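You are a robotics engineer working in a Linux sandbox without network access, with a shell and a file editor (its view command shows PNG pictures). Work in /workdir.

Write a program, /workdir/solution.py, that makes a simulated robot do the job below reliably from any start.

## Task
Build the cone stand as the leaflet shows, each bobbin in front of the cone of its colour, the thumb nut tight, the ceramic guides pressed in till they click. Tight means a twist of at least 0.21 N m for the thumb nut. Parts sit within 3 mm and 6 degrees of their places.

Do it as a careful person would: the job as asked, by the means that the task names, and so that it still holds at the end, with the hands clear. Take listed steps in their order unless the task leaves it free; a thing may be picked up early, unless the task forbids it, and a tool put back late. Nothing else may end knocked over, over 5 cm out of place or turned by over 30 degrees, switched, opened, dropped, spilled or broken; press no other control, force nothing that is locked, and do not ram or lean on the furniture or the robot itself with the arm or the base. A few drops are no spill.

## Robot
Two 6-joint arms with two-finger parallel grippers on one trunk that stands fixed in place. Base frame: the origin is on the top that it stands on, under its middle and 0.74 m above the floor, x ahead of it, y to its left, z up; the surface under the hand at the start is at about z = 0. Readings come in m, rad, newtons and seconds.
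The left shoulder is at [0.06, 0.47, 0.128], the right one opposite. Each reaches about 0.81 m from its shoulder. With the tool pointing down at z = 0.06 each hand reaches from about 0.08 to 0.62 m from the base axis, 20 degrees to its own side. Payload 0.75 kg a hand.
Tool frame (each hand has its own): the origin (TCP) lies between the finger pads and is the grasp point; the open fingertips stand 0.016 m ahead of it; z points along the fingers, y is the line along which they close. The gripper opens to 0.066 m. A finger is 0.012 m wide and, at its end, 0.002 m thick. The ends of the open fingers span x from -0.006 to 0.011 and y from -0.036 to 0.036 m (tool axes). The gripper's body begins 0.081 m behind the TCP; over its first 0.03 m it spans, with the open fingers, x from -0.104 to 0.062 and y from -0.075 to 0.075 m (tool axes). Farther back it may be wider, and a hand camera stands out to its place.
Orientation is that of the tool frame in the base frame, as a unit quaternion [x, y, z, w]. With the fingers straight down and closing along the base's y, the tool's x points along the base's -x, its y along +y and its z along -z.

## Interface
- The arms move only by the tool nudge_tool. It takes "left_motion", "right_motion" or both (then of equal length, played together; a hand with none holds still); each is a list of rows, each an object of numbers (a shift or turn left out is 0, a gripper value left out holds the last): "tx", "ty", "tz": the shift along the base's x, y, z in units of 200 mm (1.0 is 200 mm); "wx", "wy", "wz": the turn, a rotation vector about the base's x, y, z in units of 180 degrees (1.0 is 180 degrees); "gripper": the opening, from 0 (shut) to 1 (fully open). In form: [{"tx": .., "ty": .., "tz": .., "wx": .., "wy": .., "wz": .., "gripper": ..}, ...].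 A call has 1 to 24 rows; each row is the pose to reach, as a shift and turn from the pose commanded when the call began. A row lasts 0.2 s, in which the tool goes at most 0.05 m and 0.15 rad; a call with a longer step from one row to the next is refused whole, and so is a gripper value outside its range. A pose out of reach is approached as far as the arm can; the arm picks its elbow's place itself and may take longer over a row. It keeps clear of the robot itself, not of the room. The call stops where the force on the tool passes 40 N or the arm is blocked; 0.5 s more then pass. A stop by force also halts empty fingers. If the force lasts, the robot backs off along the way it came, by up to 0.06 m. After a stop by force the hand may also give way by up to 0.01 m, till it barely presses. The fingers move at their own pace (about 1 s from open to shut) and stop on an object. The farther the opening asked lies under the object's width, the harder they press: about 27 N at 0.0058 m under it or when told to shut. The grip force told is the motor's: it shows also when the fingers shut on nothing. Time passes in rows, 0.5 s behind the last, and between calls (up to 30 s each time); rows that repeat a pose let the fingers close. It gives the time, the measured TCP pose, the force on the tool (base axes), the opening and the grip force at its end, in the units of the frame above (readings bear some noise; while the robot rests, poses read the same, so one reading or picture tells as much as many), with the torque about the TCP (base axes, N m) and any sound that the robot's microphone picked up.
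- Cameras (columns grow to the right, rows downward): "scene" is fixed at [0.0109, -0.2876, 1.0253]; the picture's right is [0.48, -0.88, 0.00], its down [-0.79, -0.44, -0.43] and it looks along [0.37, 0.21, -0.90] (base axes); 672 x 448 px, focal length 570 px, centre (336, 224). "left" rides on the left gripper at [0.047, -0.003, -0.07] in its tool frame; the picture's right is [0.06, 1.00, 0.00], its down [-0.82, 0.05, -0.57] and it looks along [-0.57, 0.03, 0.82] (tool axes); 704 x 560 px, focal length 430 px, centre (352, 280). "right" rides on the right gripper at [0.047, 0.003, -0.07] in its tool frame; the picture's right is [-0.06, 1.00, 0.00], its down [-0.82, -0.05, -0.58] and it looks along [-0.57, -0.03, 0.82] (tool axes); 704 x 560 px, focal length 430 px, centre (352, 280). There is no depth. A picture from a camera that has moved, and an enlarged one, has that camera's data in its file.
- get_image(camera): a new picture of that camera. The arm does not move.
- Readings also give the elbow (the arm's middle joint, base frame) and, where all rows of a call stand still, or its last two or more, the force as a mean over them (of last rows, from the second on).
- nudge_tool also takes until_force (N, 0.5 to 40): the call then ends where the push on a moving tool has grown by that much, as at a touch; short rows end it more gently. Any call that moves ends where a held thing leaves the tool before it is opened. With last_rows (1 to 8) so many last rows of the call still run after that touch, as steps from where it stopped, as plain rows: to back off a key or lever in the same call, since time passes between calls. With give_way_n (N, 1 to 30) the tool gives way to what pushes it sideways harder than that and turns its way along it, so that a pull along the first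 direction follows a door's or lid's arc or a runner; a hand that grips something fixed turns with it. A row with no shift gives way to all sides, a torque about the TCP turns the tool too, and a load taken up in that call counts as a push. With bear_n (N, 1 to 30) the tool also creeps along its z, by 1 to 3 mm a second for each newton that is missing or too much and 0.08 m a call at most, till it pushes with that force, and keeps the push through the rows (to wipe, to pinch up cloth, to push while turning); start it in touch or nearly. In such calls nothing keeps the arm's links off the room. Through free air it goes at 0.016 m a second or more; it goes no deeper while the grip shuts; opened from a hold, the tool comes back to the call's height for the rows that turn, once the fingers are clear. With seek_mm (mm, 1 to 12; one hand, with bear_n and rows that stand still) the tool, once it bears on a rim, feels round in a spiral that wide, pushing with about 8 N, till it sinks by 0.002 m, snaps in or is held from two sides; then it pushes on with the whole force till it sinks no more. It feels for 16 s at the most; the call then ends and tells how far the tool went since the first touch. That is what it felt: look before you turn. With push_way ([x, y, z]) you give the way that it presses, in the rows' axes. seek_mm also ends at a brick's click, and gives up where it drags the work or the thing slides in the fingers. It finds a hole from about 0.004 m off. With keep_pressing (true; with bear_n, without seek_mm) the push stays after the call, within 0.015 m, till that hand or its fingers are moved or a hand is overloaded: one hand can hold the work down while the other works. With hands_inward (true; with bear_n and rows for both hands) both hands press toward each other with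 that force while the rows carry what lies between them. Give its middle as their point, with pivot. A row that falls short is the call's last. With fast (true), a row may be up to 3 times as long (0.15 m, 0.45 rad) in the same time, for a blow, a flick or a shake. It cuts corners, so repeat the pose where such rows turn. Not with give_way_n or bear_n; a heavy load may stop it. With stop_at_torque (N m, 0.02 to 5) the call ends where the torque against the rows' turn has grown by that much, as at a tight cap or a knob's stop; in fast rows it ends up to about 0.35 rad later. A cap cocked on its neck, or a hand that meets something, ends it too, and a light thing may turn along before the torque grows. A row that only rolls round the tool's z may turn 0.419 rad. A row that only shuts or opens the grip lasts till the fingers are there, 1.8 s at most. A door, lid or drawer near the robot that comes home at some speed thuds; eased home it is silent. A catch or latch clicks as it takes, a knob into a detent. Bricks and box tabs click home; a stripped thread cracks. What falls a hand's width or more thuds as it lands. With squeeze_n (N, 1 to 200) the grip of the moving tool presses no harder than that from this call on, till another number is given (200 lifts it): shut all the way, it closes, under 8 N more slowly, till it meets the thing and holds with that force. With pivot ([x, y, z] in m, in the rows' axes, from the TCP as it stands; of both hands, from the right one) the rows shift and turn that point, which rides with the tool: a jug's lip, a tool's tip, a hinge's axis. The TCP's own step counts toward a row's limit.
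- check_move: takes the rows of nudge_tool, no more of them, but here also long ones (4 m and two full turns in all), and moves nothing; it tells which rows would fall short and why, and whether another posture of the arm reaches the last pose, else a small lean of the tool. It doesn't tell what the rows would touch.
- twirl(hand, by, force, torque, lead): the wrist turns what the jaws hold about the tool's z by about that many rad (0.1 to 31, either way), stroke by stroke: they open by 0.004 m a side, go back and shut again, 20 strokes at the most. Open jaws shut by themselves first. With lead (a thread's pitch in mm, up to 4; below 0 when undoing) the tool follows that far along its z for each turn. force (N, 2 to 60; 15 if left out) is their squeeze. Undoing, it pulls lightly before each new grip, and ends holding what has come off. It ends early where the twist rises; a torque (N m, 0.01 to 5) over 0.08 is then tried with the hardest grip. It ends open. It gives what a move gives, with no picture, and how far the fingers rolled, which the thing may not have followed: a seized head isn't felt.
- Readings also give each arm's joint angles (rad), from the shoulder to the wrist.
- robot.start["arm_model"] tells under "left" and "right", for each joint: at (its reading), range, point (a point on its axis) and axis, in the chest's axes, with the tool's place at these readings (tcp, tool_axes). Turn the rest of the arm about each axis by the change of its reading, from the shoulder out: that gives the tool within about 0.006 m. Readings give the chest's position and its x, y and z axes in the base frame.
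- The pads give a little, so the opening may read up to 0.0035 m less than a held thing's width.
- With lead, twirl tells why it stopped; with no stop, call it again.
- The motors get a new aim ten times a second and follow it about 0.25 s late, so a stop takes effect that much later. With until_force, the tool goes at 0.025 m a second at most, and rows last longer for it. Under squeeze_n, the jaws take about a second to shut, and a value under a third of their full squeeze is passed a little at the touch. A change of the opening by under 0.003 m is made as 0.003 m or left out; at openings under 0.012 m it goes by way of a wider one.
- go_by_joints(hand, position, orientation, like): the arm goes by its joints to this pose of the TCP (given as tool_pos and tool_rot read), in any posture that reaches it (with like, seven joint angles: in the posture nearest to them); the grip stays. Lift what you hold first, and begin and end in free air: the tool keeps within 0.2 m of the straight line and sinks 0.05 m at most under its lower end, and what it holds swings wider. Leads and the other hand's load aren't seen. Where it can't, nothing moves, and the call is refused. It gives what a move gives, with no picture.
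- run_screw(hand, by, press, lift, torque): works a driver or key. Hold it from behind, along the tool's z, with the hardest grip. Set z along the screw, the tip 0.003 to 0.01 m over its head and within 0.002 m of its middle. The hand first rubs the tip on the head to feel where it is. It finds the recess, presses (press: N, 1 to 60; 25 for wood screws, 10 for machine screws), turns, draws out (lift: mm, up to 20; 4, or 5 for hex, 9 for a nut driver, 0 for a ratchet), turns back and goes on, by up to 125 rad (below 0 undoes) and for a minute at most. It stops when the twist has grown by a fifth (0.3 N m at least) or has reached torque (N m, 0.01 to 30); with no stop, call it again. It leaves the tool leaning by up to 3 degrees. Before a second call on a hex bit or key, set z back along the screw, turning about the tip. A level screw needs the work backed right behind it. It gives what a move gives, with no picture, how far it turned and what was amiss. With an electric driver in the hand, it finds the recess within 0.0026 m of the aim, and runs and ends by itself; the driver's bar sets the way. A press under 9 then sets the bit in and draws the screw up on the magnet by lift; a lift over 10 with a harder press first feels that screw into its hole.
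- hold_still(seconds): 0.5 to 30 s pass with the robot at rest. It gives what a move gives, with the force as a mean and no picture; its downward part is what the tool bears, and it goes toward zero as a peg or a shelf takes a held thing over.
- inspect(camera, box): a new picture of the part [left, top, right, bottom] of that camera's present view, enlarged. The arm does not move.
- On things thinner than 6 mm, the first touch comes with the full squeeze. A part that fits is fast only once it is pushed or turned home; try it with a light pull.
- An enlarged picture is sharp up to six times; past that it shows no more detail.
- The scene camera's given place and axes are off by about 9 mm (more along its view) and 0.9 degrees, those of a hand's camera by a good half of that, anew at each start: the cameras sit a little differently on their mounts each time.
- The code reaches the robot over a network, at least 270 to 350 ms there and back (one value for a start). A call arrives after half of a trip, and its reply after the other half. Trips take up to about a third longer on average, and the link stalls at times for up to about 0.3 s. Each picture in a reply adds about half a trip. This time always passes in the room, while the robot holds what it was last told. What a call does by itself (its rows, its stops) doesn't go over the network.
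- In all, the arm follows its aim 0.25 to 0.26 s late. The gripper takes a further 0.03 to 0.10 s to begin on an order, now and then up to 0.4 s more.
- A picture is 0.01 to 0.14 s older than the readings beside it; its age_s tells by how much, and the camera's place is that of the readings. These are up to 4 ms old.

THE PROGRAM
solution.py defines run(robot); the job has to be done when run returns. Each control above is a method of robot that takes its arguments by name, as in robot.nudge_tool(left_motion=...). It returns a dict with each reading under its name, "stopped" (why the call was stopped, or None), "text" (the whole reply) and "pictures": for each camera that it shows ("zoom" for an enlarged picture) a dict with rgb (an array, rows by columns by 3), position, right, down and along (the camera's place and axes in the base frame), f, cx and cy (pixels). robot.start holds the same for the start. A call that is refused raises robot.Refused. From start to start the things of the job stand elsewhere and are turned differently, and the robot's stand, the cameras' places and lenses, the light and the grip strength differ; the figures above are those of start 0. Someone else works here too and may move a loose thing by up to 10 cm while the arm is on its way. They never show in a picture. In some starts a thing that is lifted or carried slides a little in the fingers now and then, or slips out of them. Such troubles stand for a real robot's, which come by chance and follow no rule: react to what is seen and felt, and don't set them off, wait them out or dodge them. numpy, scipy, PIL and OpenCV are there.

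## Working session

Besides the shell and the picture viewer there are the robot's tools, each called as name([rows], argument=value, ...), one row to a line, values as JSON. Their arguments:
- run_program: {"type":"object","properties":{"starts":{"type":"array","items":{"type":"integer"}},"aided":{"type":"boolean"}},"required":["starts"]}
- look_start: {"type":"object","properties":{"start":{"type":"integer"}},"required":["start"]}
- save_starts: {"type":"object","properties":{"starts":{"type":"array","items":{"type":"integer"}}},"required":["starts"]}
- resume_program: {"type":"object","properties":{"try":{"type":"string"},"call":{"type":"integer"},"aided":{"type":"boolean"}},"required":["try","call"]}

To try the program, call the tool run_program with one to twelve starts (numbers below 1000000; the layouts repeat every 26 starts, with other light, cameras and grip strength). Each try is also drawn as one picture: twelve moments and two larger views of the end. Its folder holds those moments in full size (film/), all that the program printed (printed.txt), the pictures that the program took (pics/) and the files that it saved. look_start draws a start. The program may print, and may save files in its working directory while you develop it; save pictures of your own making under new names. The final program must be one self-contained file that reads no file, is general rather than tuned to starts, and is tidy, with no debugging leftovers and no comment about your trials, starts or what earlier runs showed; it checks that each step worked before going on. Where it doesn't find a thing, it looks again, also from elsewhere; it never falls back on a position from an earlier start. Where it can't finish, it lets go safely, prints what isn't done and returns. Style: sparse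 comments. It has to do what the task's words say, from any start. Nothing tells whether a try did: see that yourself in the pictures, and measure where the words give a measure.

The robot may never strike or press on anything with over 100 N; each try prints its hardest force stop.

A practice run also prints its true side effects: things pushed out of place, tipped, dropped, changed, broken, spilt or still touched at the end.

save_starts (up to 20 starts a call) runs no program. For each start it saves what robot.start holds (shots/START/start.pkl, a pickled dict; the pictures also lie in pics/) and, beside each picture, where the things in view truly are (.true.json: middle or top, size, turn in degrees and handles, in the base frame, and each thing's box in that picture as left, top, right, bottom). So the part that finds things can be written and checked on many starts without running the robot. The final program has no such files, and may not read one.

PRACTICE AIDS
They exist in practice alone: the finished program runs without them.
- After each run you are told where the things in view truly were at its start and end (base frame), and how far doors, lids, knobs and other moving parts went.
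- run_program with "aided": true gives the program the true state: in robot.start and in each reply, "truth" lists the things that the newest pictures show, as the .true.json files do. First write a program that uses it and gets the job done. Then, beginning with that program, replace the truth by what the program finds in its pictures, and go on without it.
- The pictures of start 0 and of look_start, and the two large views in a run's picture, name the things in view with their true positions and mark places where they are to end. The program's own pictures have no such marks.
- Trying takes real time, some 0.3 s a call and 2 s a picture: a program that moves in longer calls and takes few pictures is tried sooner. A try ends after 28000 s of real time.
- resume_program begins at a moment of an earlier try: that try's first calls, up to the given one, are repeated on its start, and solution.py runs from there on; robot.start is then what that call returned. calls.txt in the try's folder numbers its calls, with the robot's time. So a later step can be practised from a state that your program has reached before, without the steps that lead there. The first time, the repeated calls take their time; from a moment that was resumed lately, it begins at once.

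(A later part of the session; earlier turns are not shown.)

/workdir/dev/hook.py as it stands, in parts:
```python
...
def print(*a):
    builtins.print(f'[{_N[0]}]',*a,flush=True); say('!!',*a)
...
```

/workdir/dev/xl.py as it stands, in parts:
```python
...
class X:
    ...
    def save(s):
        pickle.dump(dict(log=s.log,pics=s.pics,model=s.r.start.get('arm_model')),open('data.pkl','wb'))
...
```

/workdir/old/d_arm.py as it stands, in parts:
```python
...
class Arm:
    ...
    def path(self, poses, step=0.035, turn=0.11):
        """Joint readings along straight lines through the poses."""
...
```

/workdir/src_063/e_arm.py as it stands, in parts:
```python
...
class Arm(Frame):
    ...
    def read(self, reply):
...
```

```bash
cd /workdir; awk '$2>425 && $2<640' runs/064_start378/calls.txt | tr '\n' ';' | cut -c1-3000; echo; python3 - <<'E'
import glob,json,os
fs=sorted(glob.glob('runs/064_start378/pics/*.png'))
print(len(fs))
print(open(fs[200][:-4]+'.json').read()[:600])
print([os.path.basename(f) for f in fs[130:270]])
E
```

```text
224 427.4 s nudge_tool;225 427.8 s get_image;226 430.9 s nudge_tool;227 432.4 s nudge_tool;228 435.3 s nudge_tool;229 437.1 s nudge_tool;230 441.2 s nudge_tool;231 441.6 s get_image;232 444.3 s nudge_tool;233 444.6 s get_image;234 446.9 s nudge_tool;235 448.3 s nudge_tool;236 450.5 s nudge_tool;237 450.8 s get_image;238 454.9 s nudge_tool;239 455.3 s get_image;240 462.4 s nudge_tool;241 468.9 s nudge_tool;242 471.3 s nudge_tool;243 472.9 s nudge_tool;244 474.6 s nudge_tool;245 475.0 s get_image;246 479.1 s nudge_tool;247 480.9 s nudge_tool;248 483.7 s nudge_tool;249 484.0 s get_image;250 492.5 s inspect;251 494.9 s inspect;252 497.7 s inspect;253 500.0 s inspect;254 502.1 s inspect;255 504.8 s inspect;256 509.9 s nudge_tool;257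 510.2 s get_image;258 516.5 s inspect;259 519.9 s inspect;260 522.1 s inspect;261 526.2 s nudge_tool;262 526.6 s get_image;263 535.6 s inspect;264 539.0 s inspect;265 541.6 s inspect;266 546.9 s nudge_tool;267 547.2 s get_image;268 558.9 s inspect;269 563.0 s inspect;270 564.7 s inspect;271 571.3 s nudge_tool;272 571.7 s get_image;273 580.3 s inspect;274 583.5 s inspect;275 586.8 s inspect;276 593.0 s nudge_tool;277 593.3 s get_image;278 602.2 s inspect;279 604.2 s inspect;280 606.2 s inspect;281 610.0 s nudge_tool;282 610.4 s get_image;283 612.2 s inspect;284 614.0 s inspect;285 615.9 s inspect;286 619.0 s nudge_tool;287 619.4 s get_image;288 620.4 s inspect;289 621.5 s inspect;290 622.7 s inspect;291 626.5 s nudge_tool;292 626.8 s get_image;293 628.5 s inspect;294 630.1 s inspect;295 631.6 s inspect;296 635.3 s nudge_tool;297 635.6 s get_image;298 636.5 s inspect;299 639.3 s inspect;

400
{"position": [0.0741, 0.1061, 0.2576], "right": [0.2476, 0.9688, -0.0099], "down": [0.7953, -0.1974, 0.5733], "along": [0.5534, -0.1498, -0.8193], "f": 430.0, "cx": 352.0, "cy": 280.0, "age_s": 0.108}
['352_right.png', '355_left.png', '356_zoom.png', '357_zoom.png', '358_zoom.png', '362_right.png', '365_left.png', '366_zoom.png', '367_zoom.png', '368_zoom.png', '370_left.png', '371_zoom.png', '372_zoom.png', '373_zoom.png', '375_left.png', '376_zoom.png', '378_zoom.png', '379_zoom.png', '382_right.png', '384_right.png', '386_right.png', '389_left.png', '390_zoom.png', '391_zoom.png', '392_zoom.png', '394_zoom.png', '395_zoom.png', '396_zoom.png', '397_zoom.png', '398_zoom.png', '399_zoom.png', '401_left.png', '402_zoom.png', '403_zoom.png', '404_zoom.png', '406_left.png', '407_zoom.png', '409_zoom.png', '410_zoom.png', '413_right.png', '415_right.png', '417_right.png', '420_left.png',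 '421_zoom.png', '422_zoom.png', '423_zoom.png', '426_left.png', '427_zoom.png', '428_zoom.png', '429_zoom.png', '431_left.png', '432_zoom.png', '433_zoom.png', '434_zoom.png', '436_left.png', '437_zoom.png', '438_zoom.png', '439_zoom.png', '442_left.png', '443_zoom.png', '444_zoom.png', '445_zoom.png', '447_left.png', '448_zoom.png', '449_zoom.png', '450_zoom.png', '453_left.png', '454_zoom.png', '455_zoom.png', '456_zoom.png', '458_left.png', '459_zoom.png', '460_zoom.png', '461_zoom.png', '464_right.png', '466_right.png', '469_left.png', '470_zoom.png', '471_zoom.png', '473_zoom.png', '476_right.png', '479_left.png', '480_zoom.png', '481_zoom.png', '482_zoom.png', '484_left.png', '485_zoom.png', '486_zoom.png', '487_zoom.png', '489_left.png', '490_zoom.png', '491_zoom.png', '492_zoom.png', '496_right.png', '499_right.png', '501_right.png', '504_left.png', '505_zoom.png', '506_zoom.png', '507_zoom.png', '511_left.png', '512_zoom.png', '513_zoom.png', '514_zoom.png', '516_left.png', '517_zoom.png', '518_zoom.png', '519_zoom.png', '523_right.png', '531_right.png', '534_left.png', '535_zoom.png', '536_zoom.png', '537_zoom.png', '539_left.png', '540_zoom.png', '542_zoom.png', '543_zoom.png', '545_left.png', '548_right.png', '551_left.png', '552_zoom.png', '553_zoom.png', '554_zoom.png', '556_left.png', '560_right.png', '563_left.png', '564_zoom.png', '565_zoom.png', '566_zoom.png', '568_left.png', '569_zoom.png', '570_zoom.png', '571_zoom.png', '574_left.png', '575_zoom.png', '576_zoom.png', '577_zoom.png', '579_left.png', '580_zoom.png']
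```

View /tmp/end064_0.png

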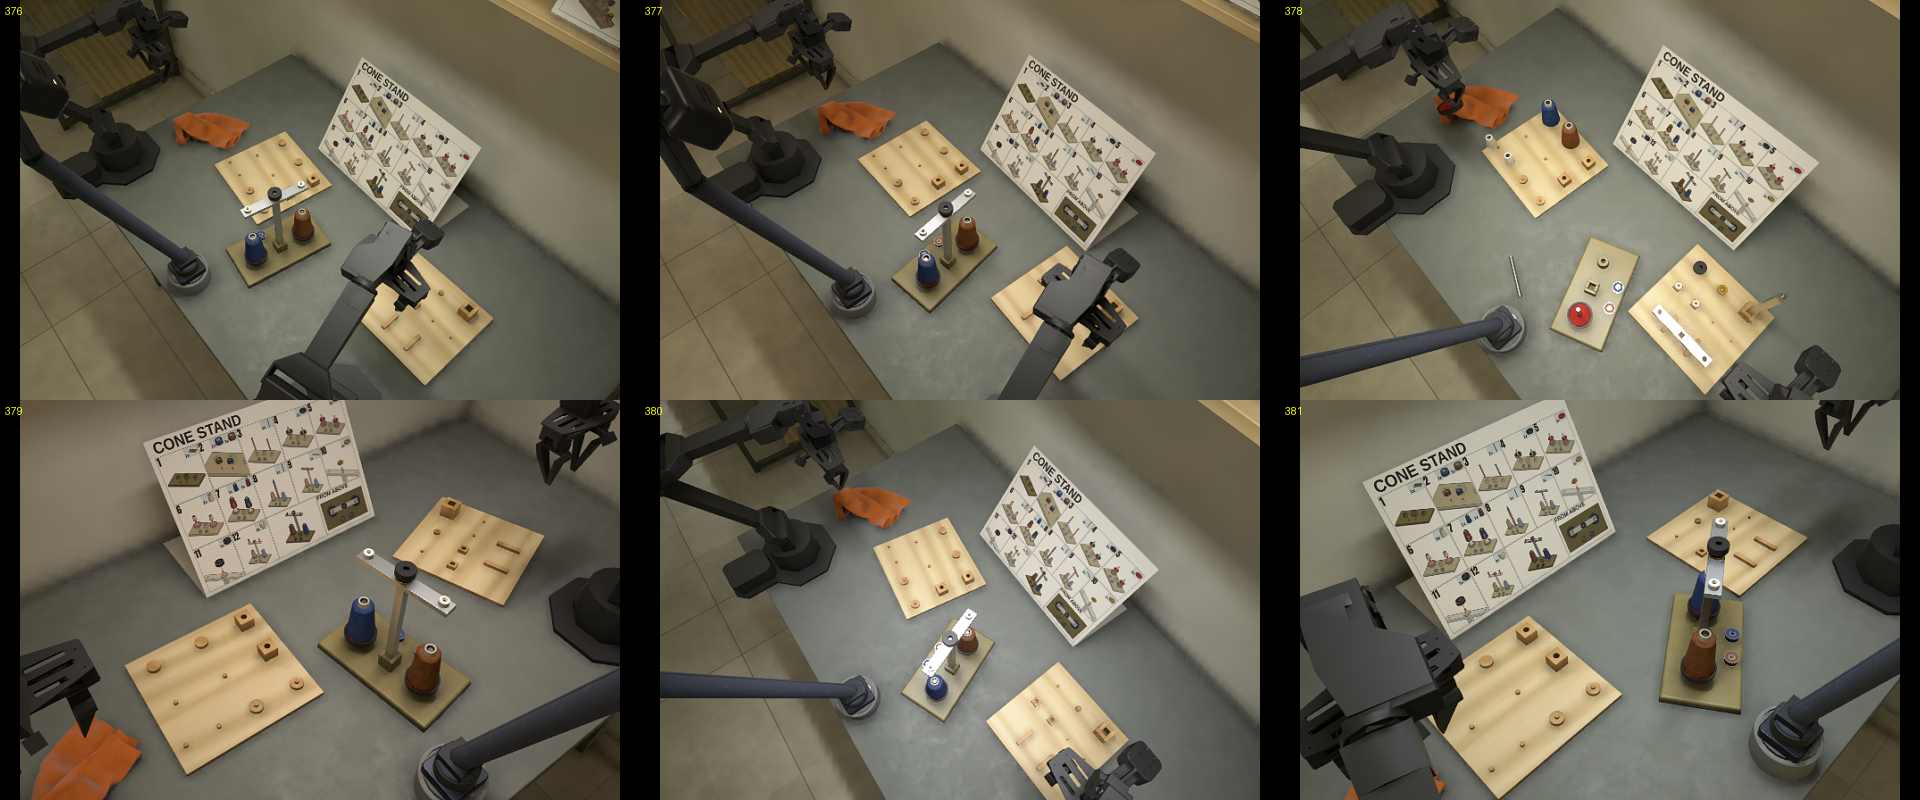

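View /tmp/end064_1.png

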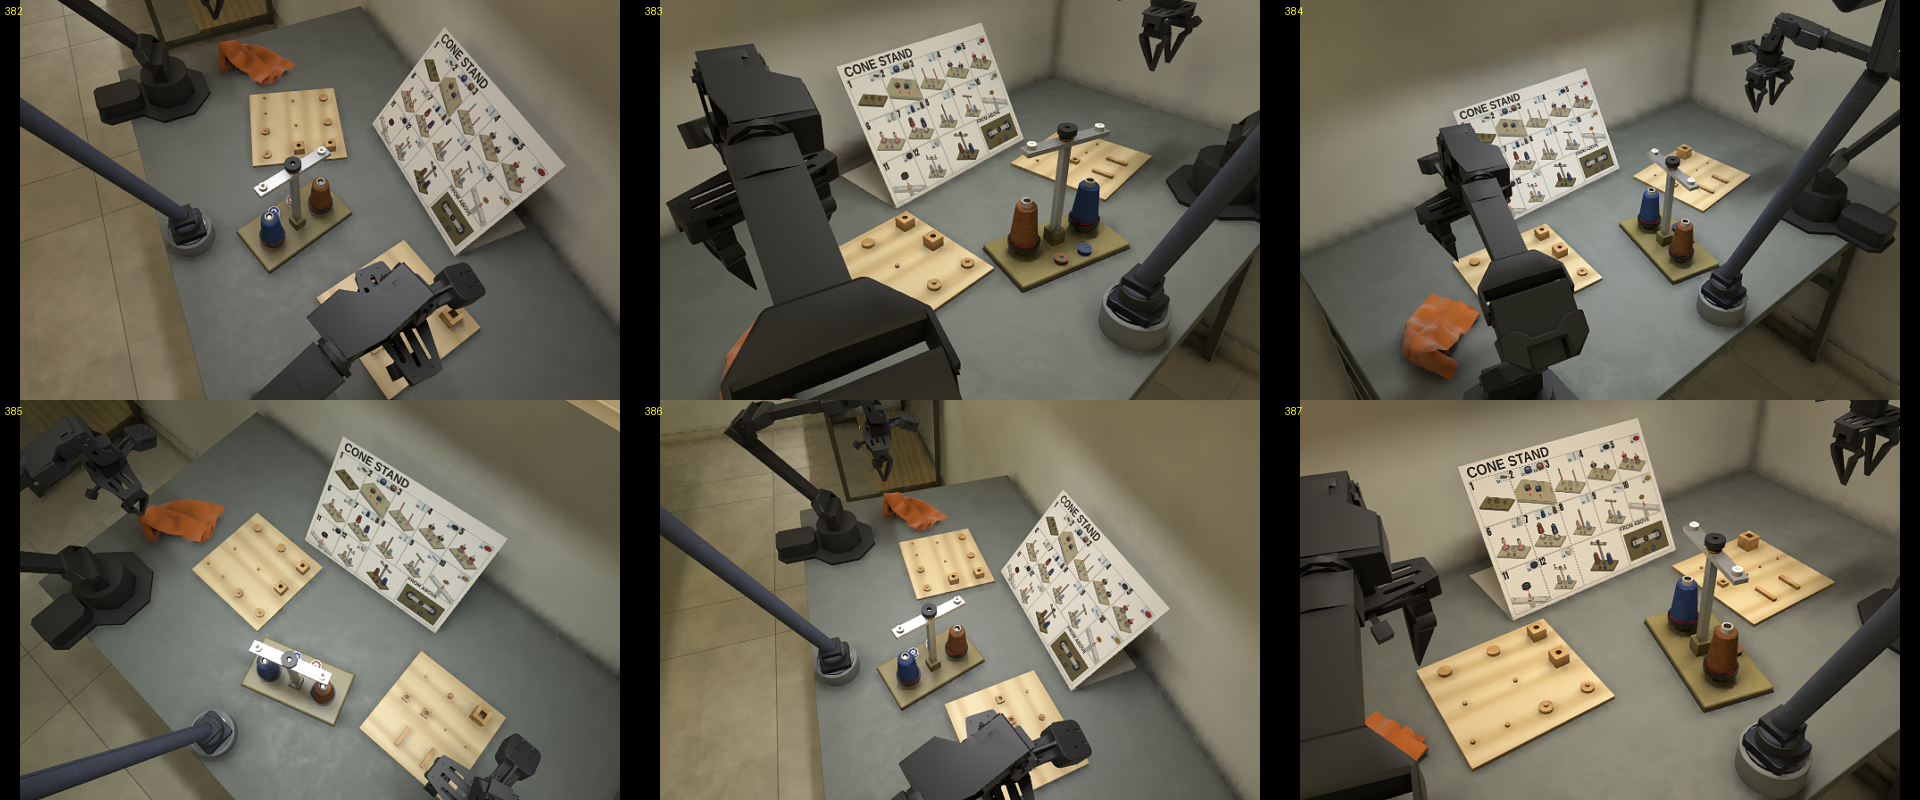

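```bash
cd /workdir; python3 - <<'E'
from PIL import Image, ImageDraw
import glob,os
fs=[f for f in sorted(glob.glob('runs/064_start378/pics/*.png')) if 235<=int(os.path.basename(f)[:3])<=325 and 'zoom' not in f]
print([os.path.basename(f) for f in fs])
fs=fs[:16]
w,h=470,374
M=Image.new('RGB',(w*4,h*4))
for i,f in enumerate(fs):
    im=Image.open(f).convert('RGB').resize((w,h))
    ImageDraw.Draw(im).text((5,5),os.path.basename(f),fill=(255,255,0))
    M.paste(im,((i%4)*w,(i//4)*h))
M.save('/tmp/felt378.png')
E
for s in $(seq 376 387); do echo "== $s"; cat runs/064_start$s/printed.txt; done | cut -c1-200
```

```text
['236_left.png', '238_left.png', '245_left.png', '247_left.png', '252_left.png', '255_left.png', '258_left.png', '260_left.png', '262_left.png', '264_left.png', '271_left.png', '273_left.png', '277_left.png', '280_left.png', '286_left.png', '291_left.png', '300_left.png', '305_left.png', '311_left.png', '317_left.png', '322_left.png']
== 376
the spindle does not go in; trying again
The cone stand is built.
== 377
The cone stand is built.
== 378
the felt sits 20 mm off its place; trying again
the right hand was stopped on its way: stopped in row 8 (right hand): the arm was blocked (hand on something outside); the commanded pose is now the measured one; trying again
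Stopped: the felt is nowhere to be seen
Not done: felt 2 is not fitted; holder 1 is not fitted; holder 2 is not fitted; cone 1 is not fitted; cone 2 is not fitted; mast 1 is not fitted; guide arm 1 is not fitted; washer 1 is not fitted; nut
== 379
The cone stand is built.
== 380
the mast does not show where it should be; trying again
the guide cannot be set down as it is held; trying again
the guide cannot be set down as it is held; trying again
The cone stand is built.
== 381
the washer slipped in the fingers; trying again
The cone stand is built.
== 382
The cone stand is built.
== 383
The cone stand is built.
== 384
the spindle does not show where it should be; trying again
the base does not show where it should be; trying again
the base does not show where it should be; trying again
The cone stand is built.
== 385
the bobbin does not show where it should be; trying again
The cone stand is built.
== 386
the mast does not show where it should be; trying again
The cone stand is built.
== 387
The cone stand is built.
```

View /tmp/felt378.png

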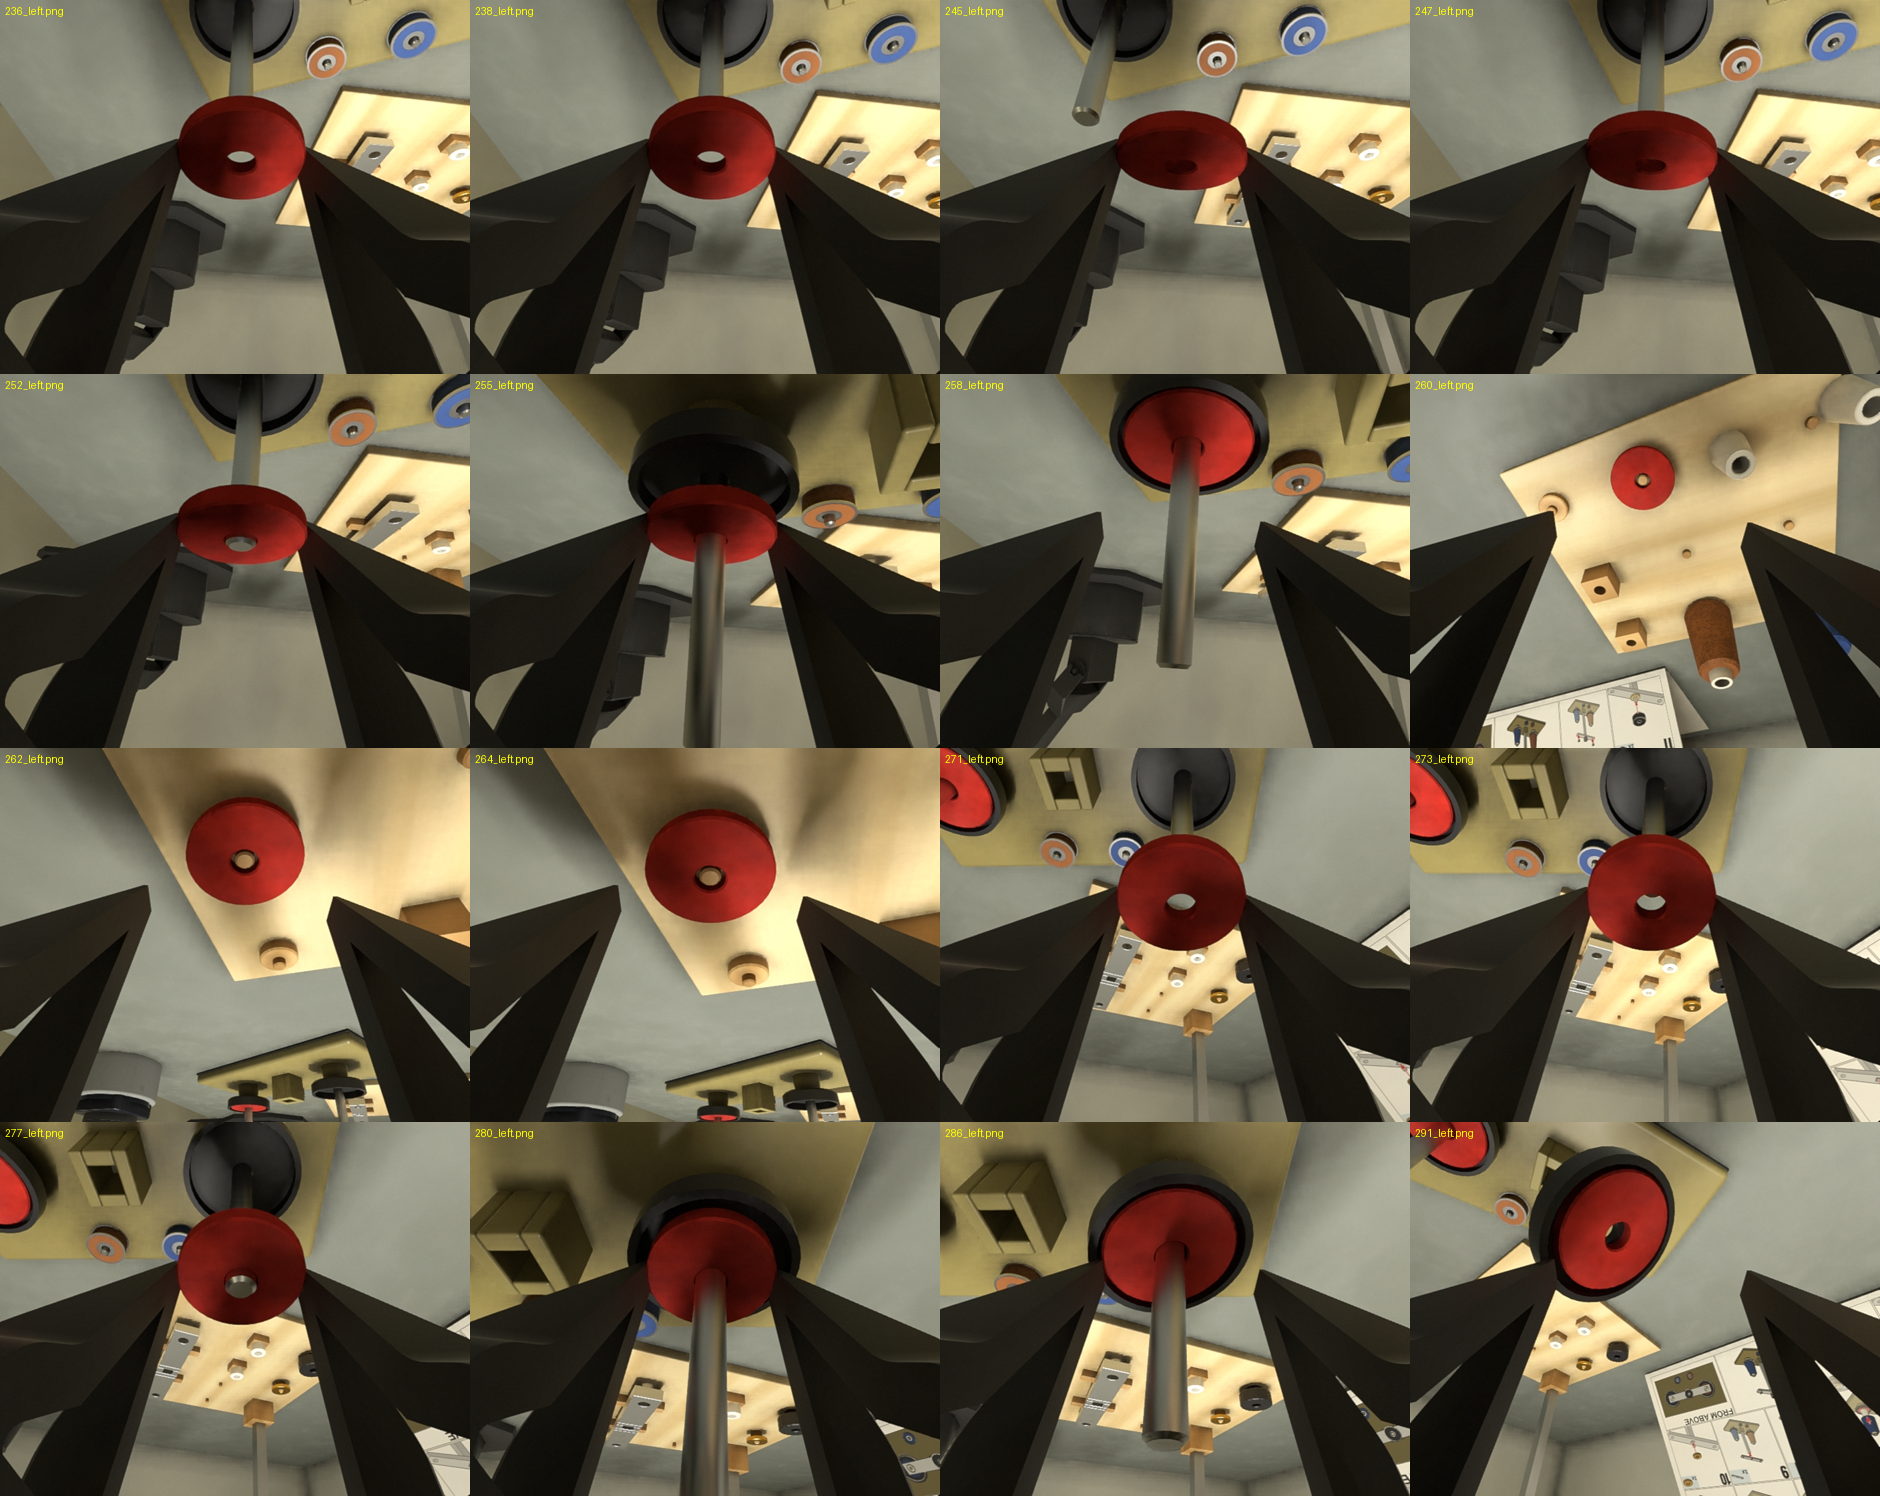

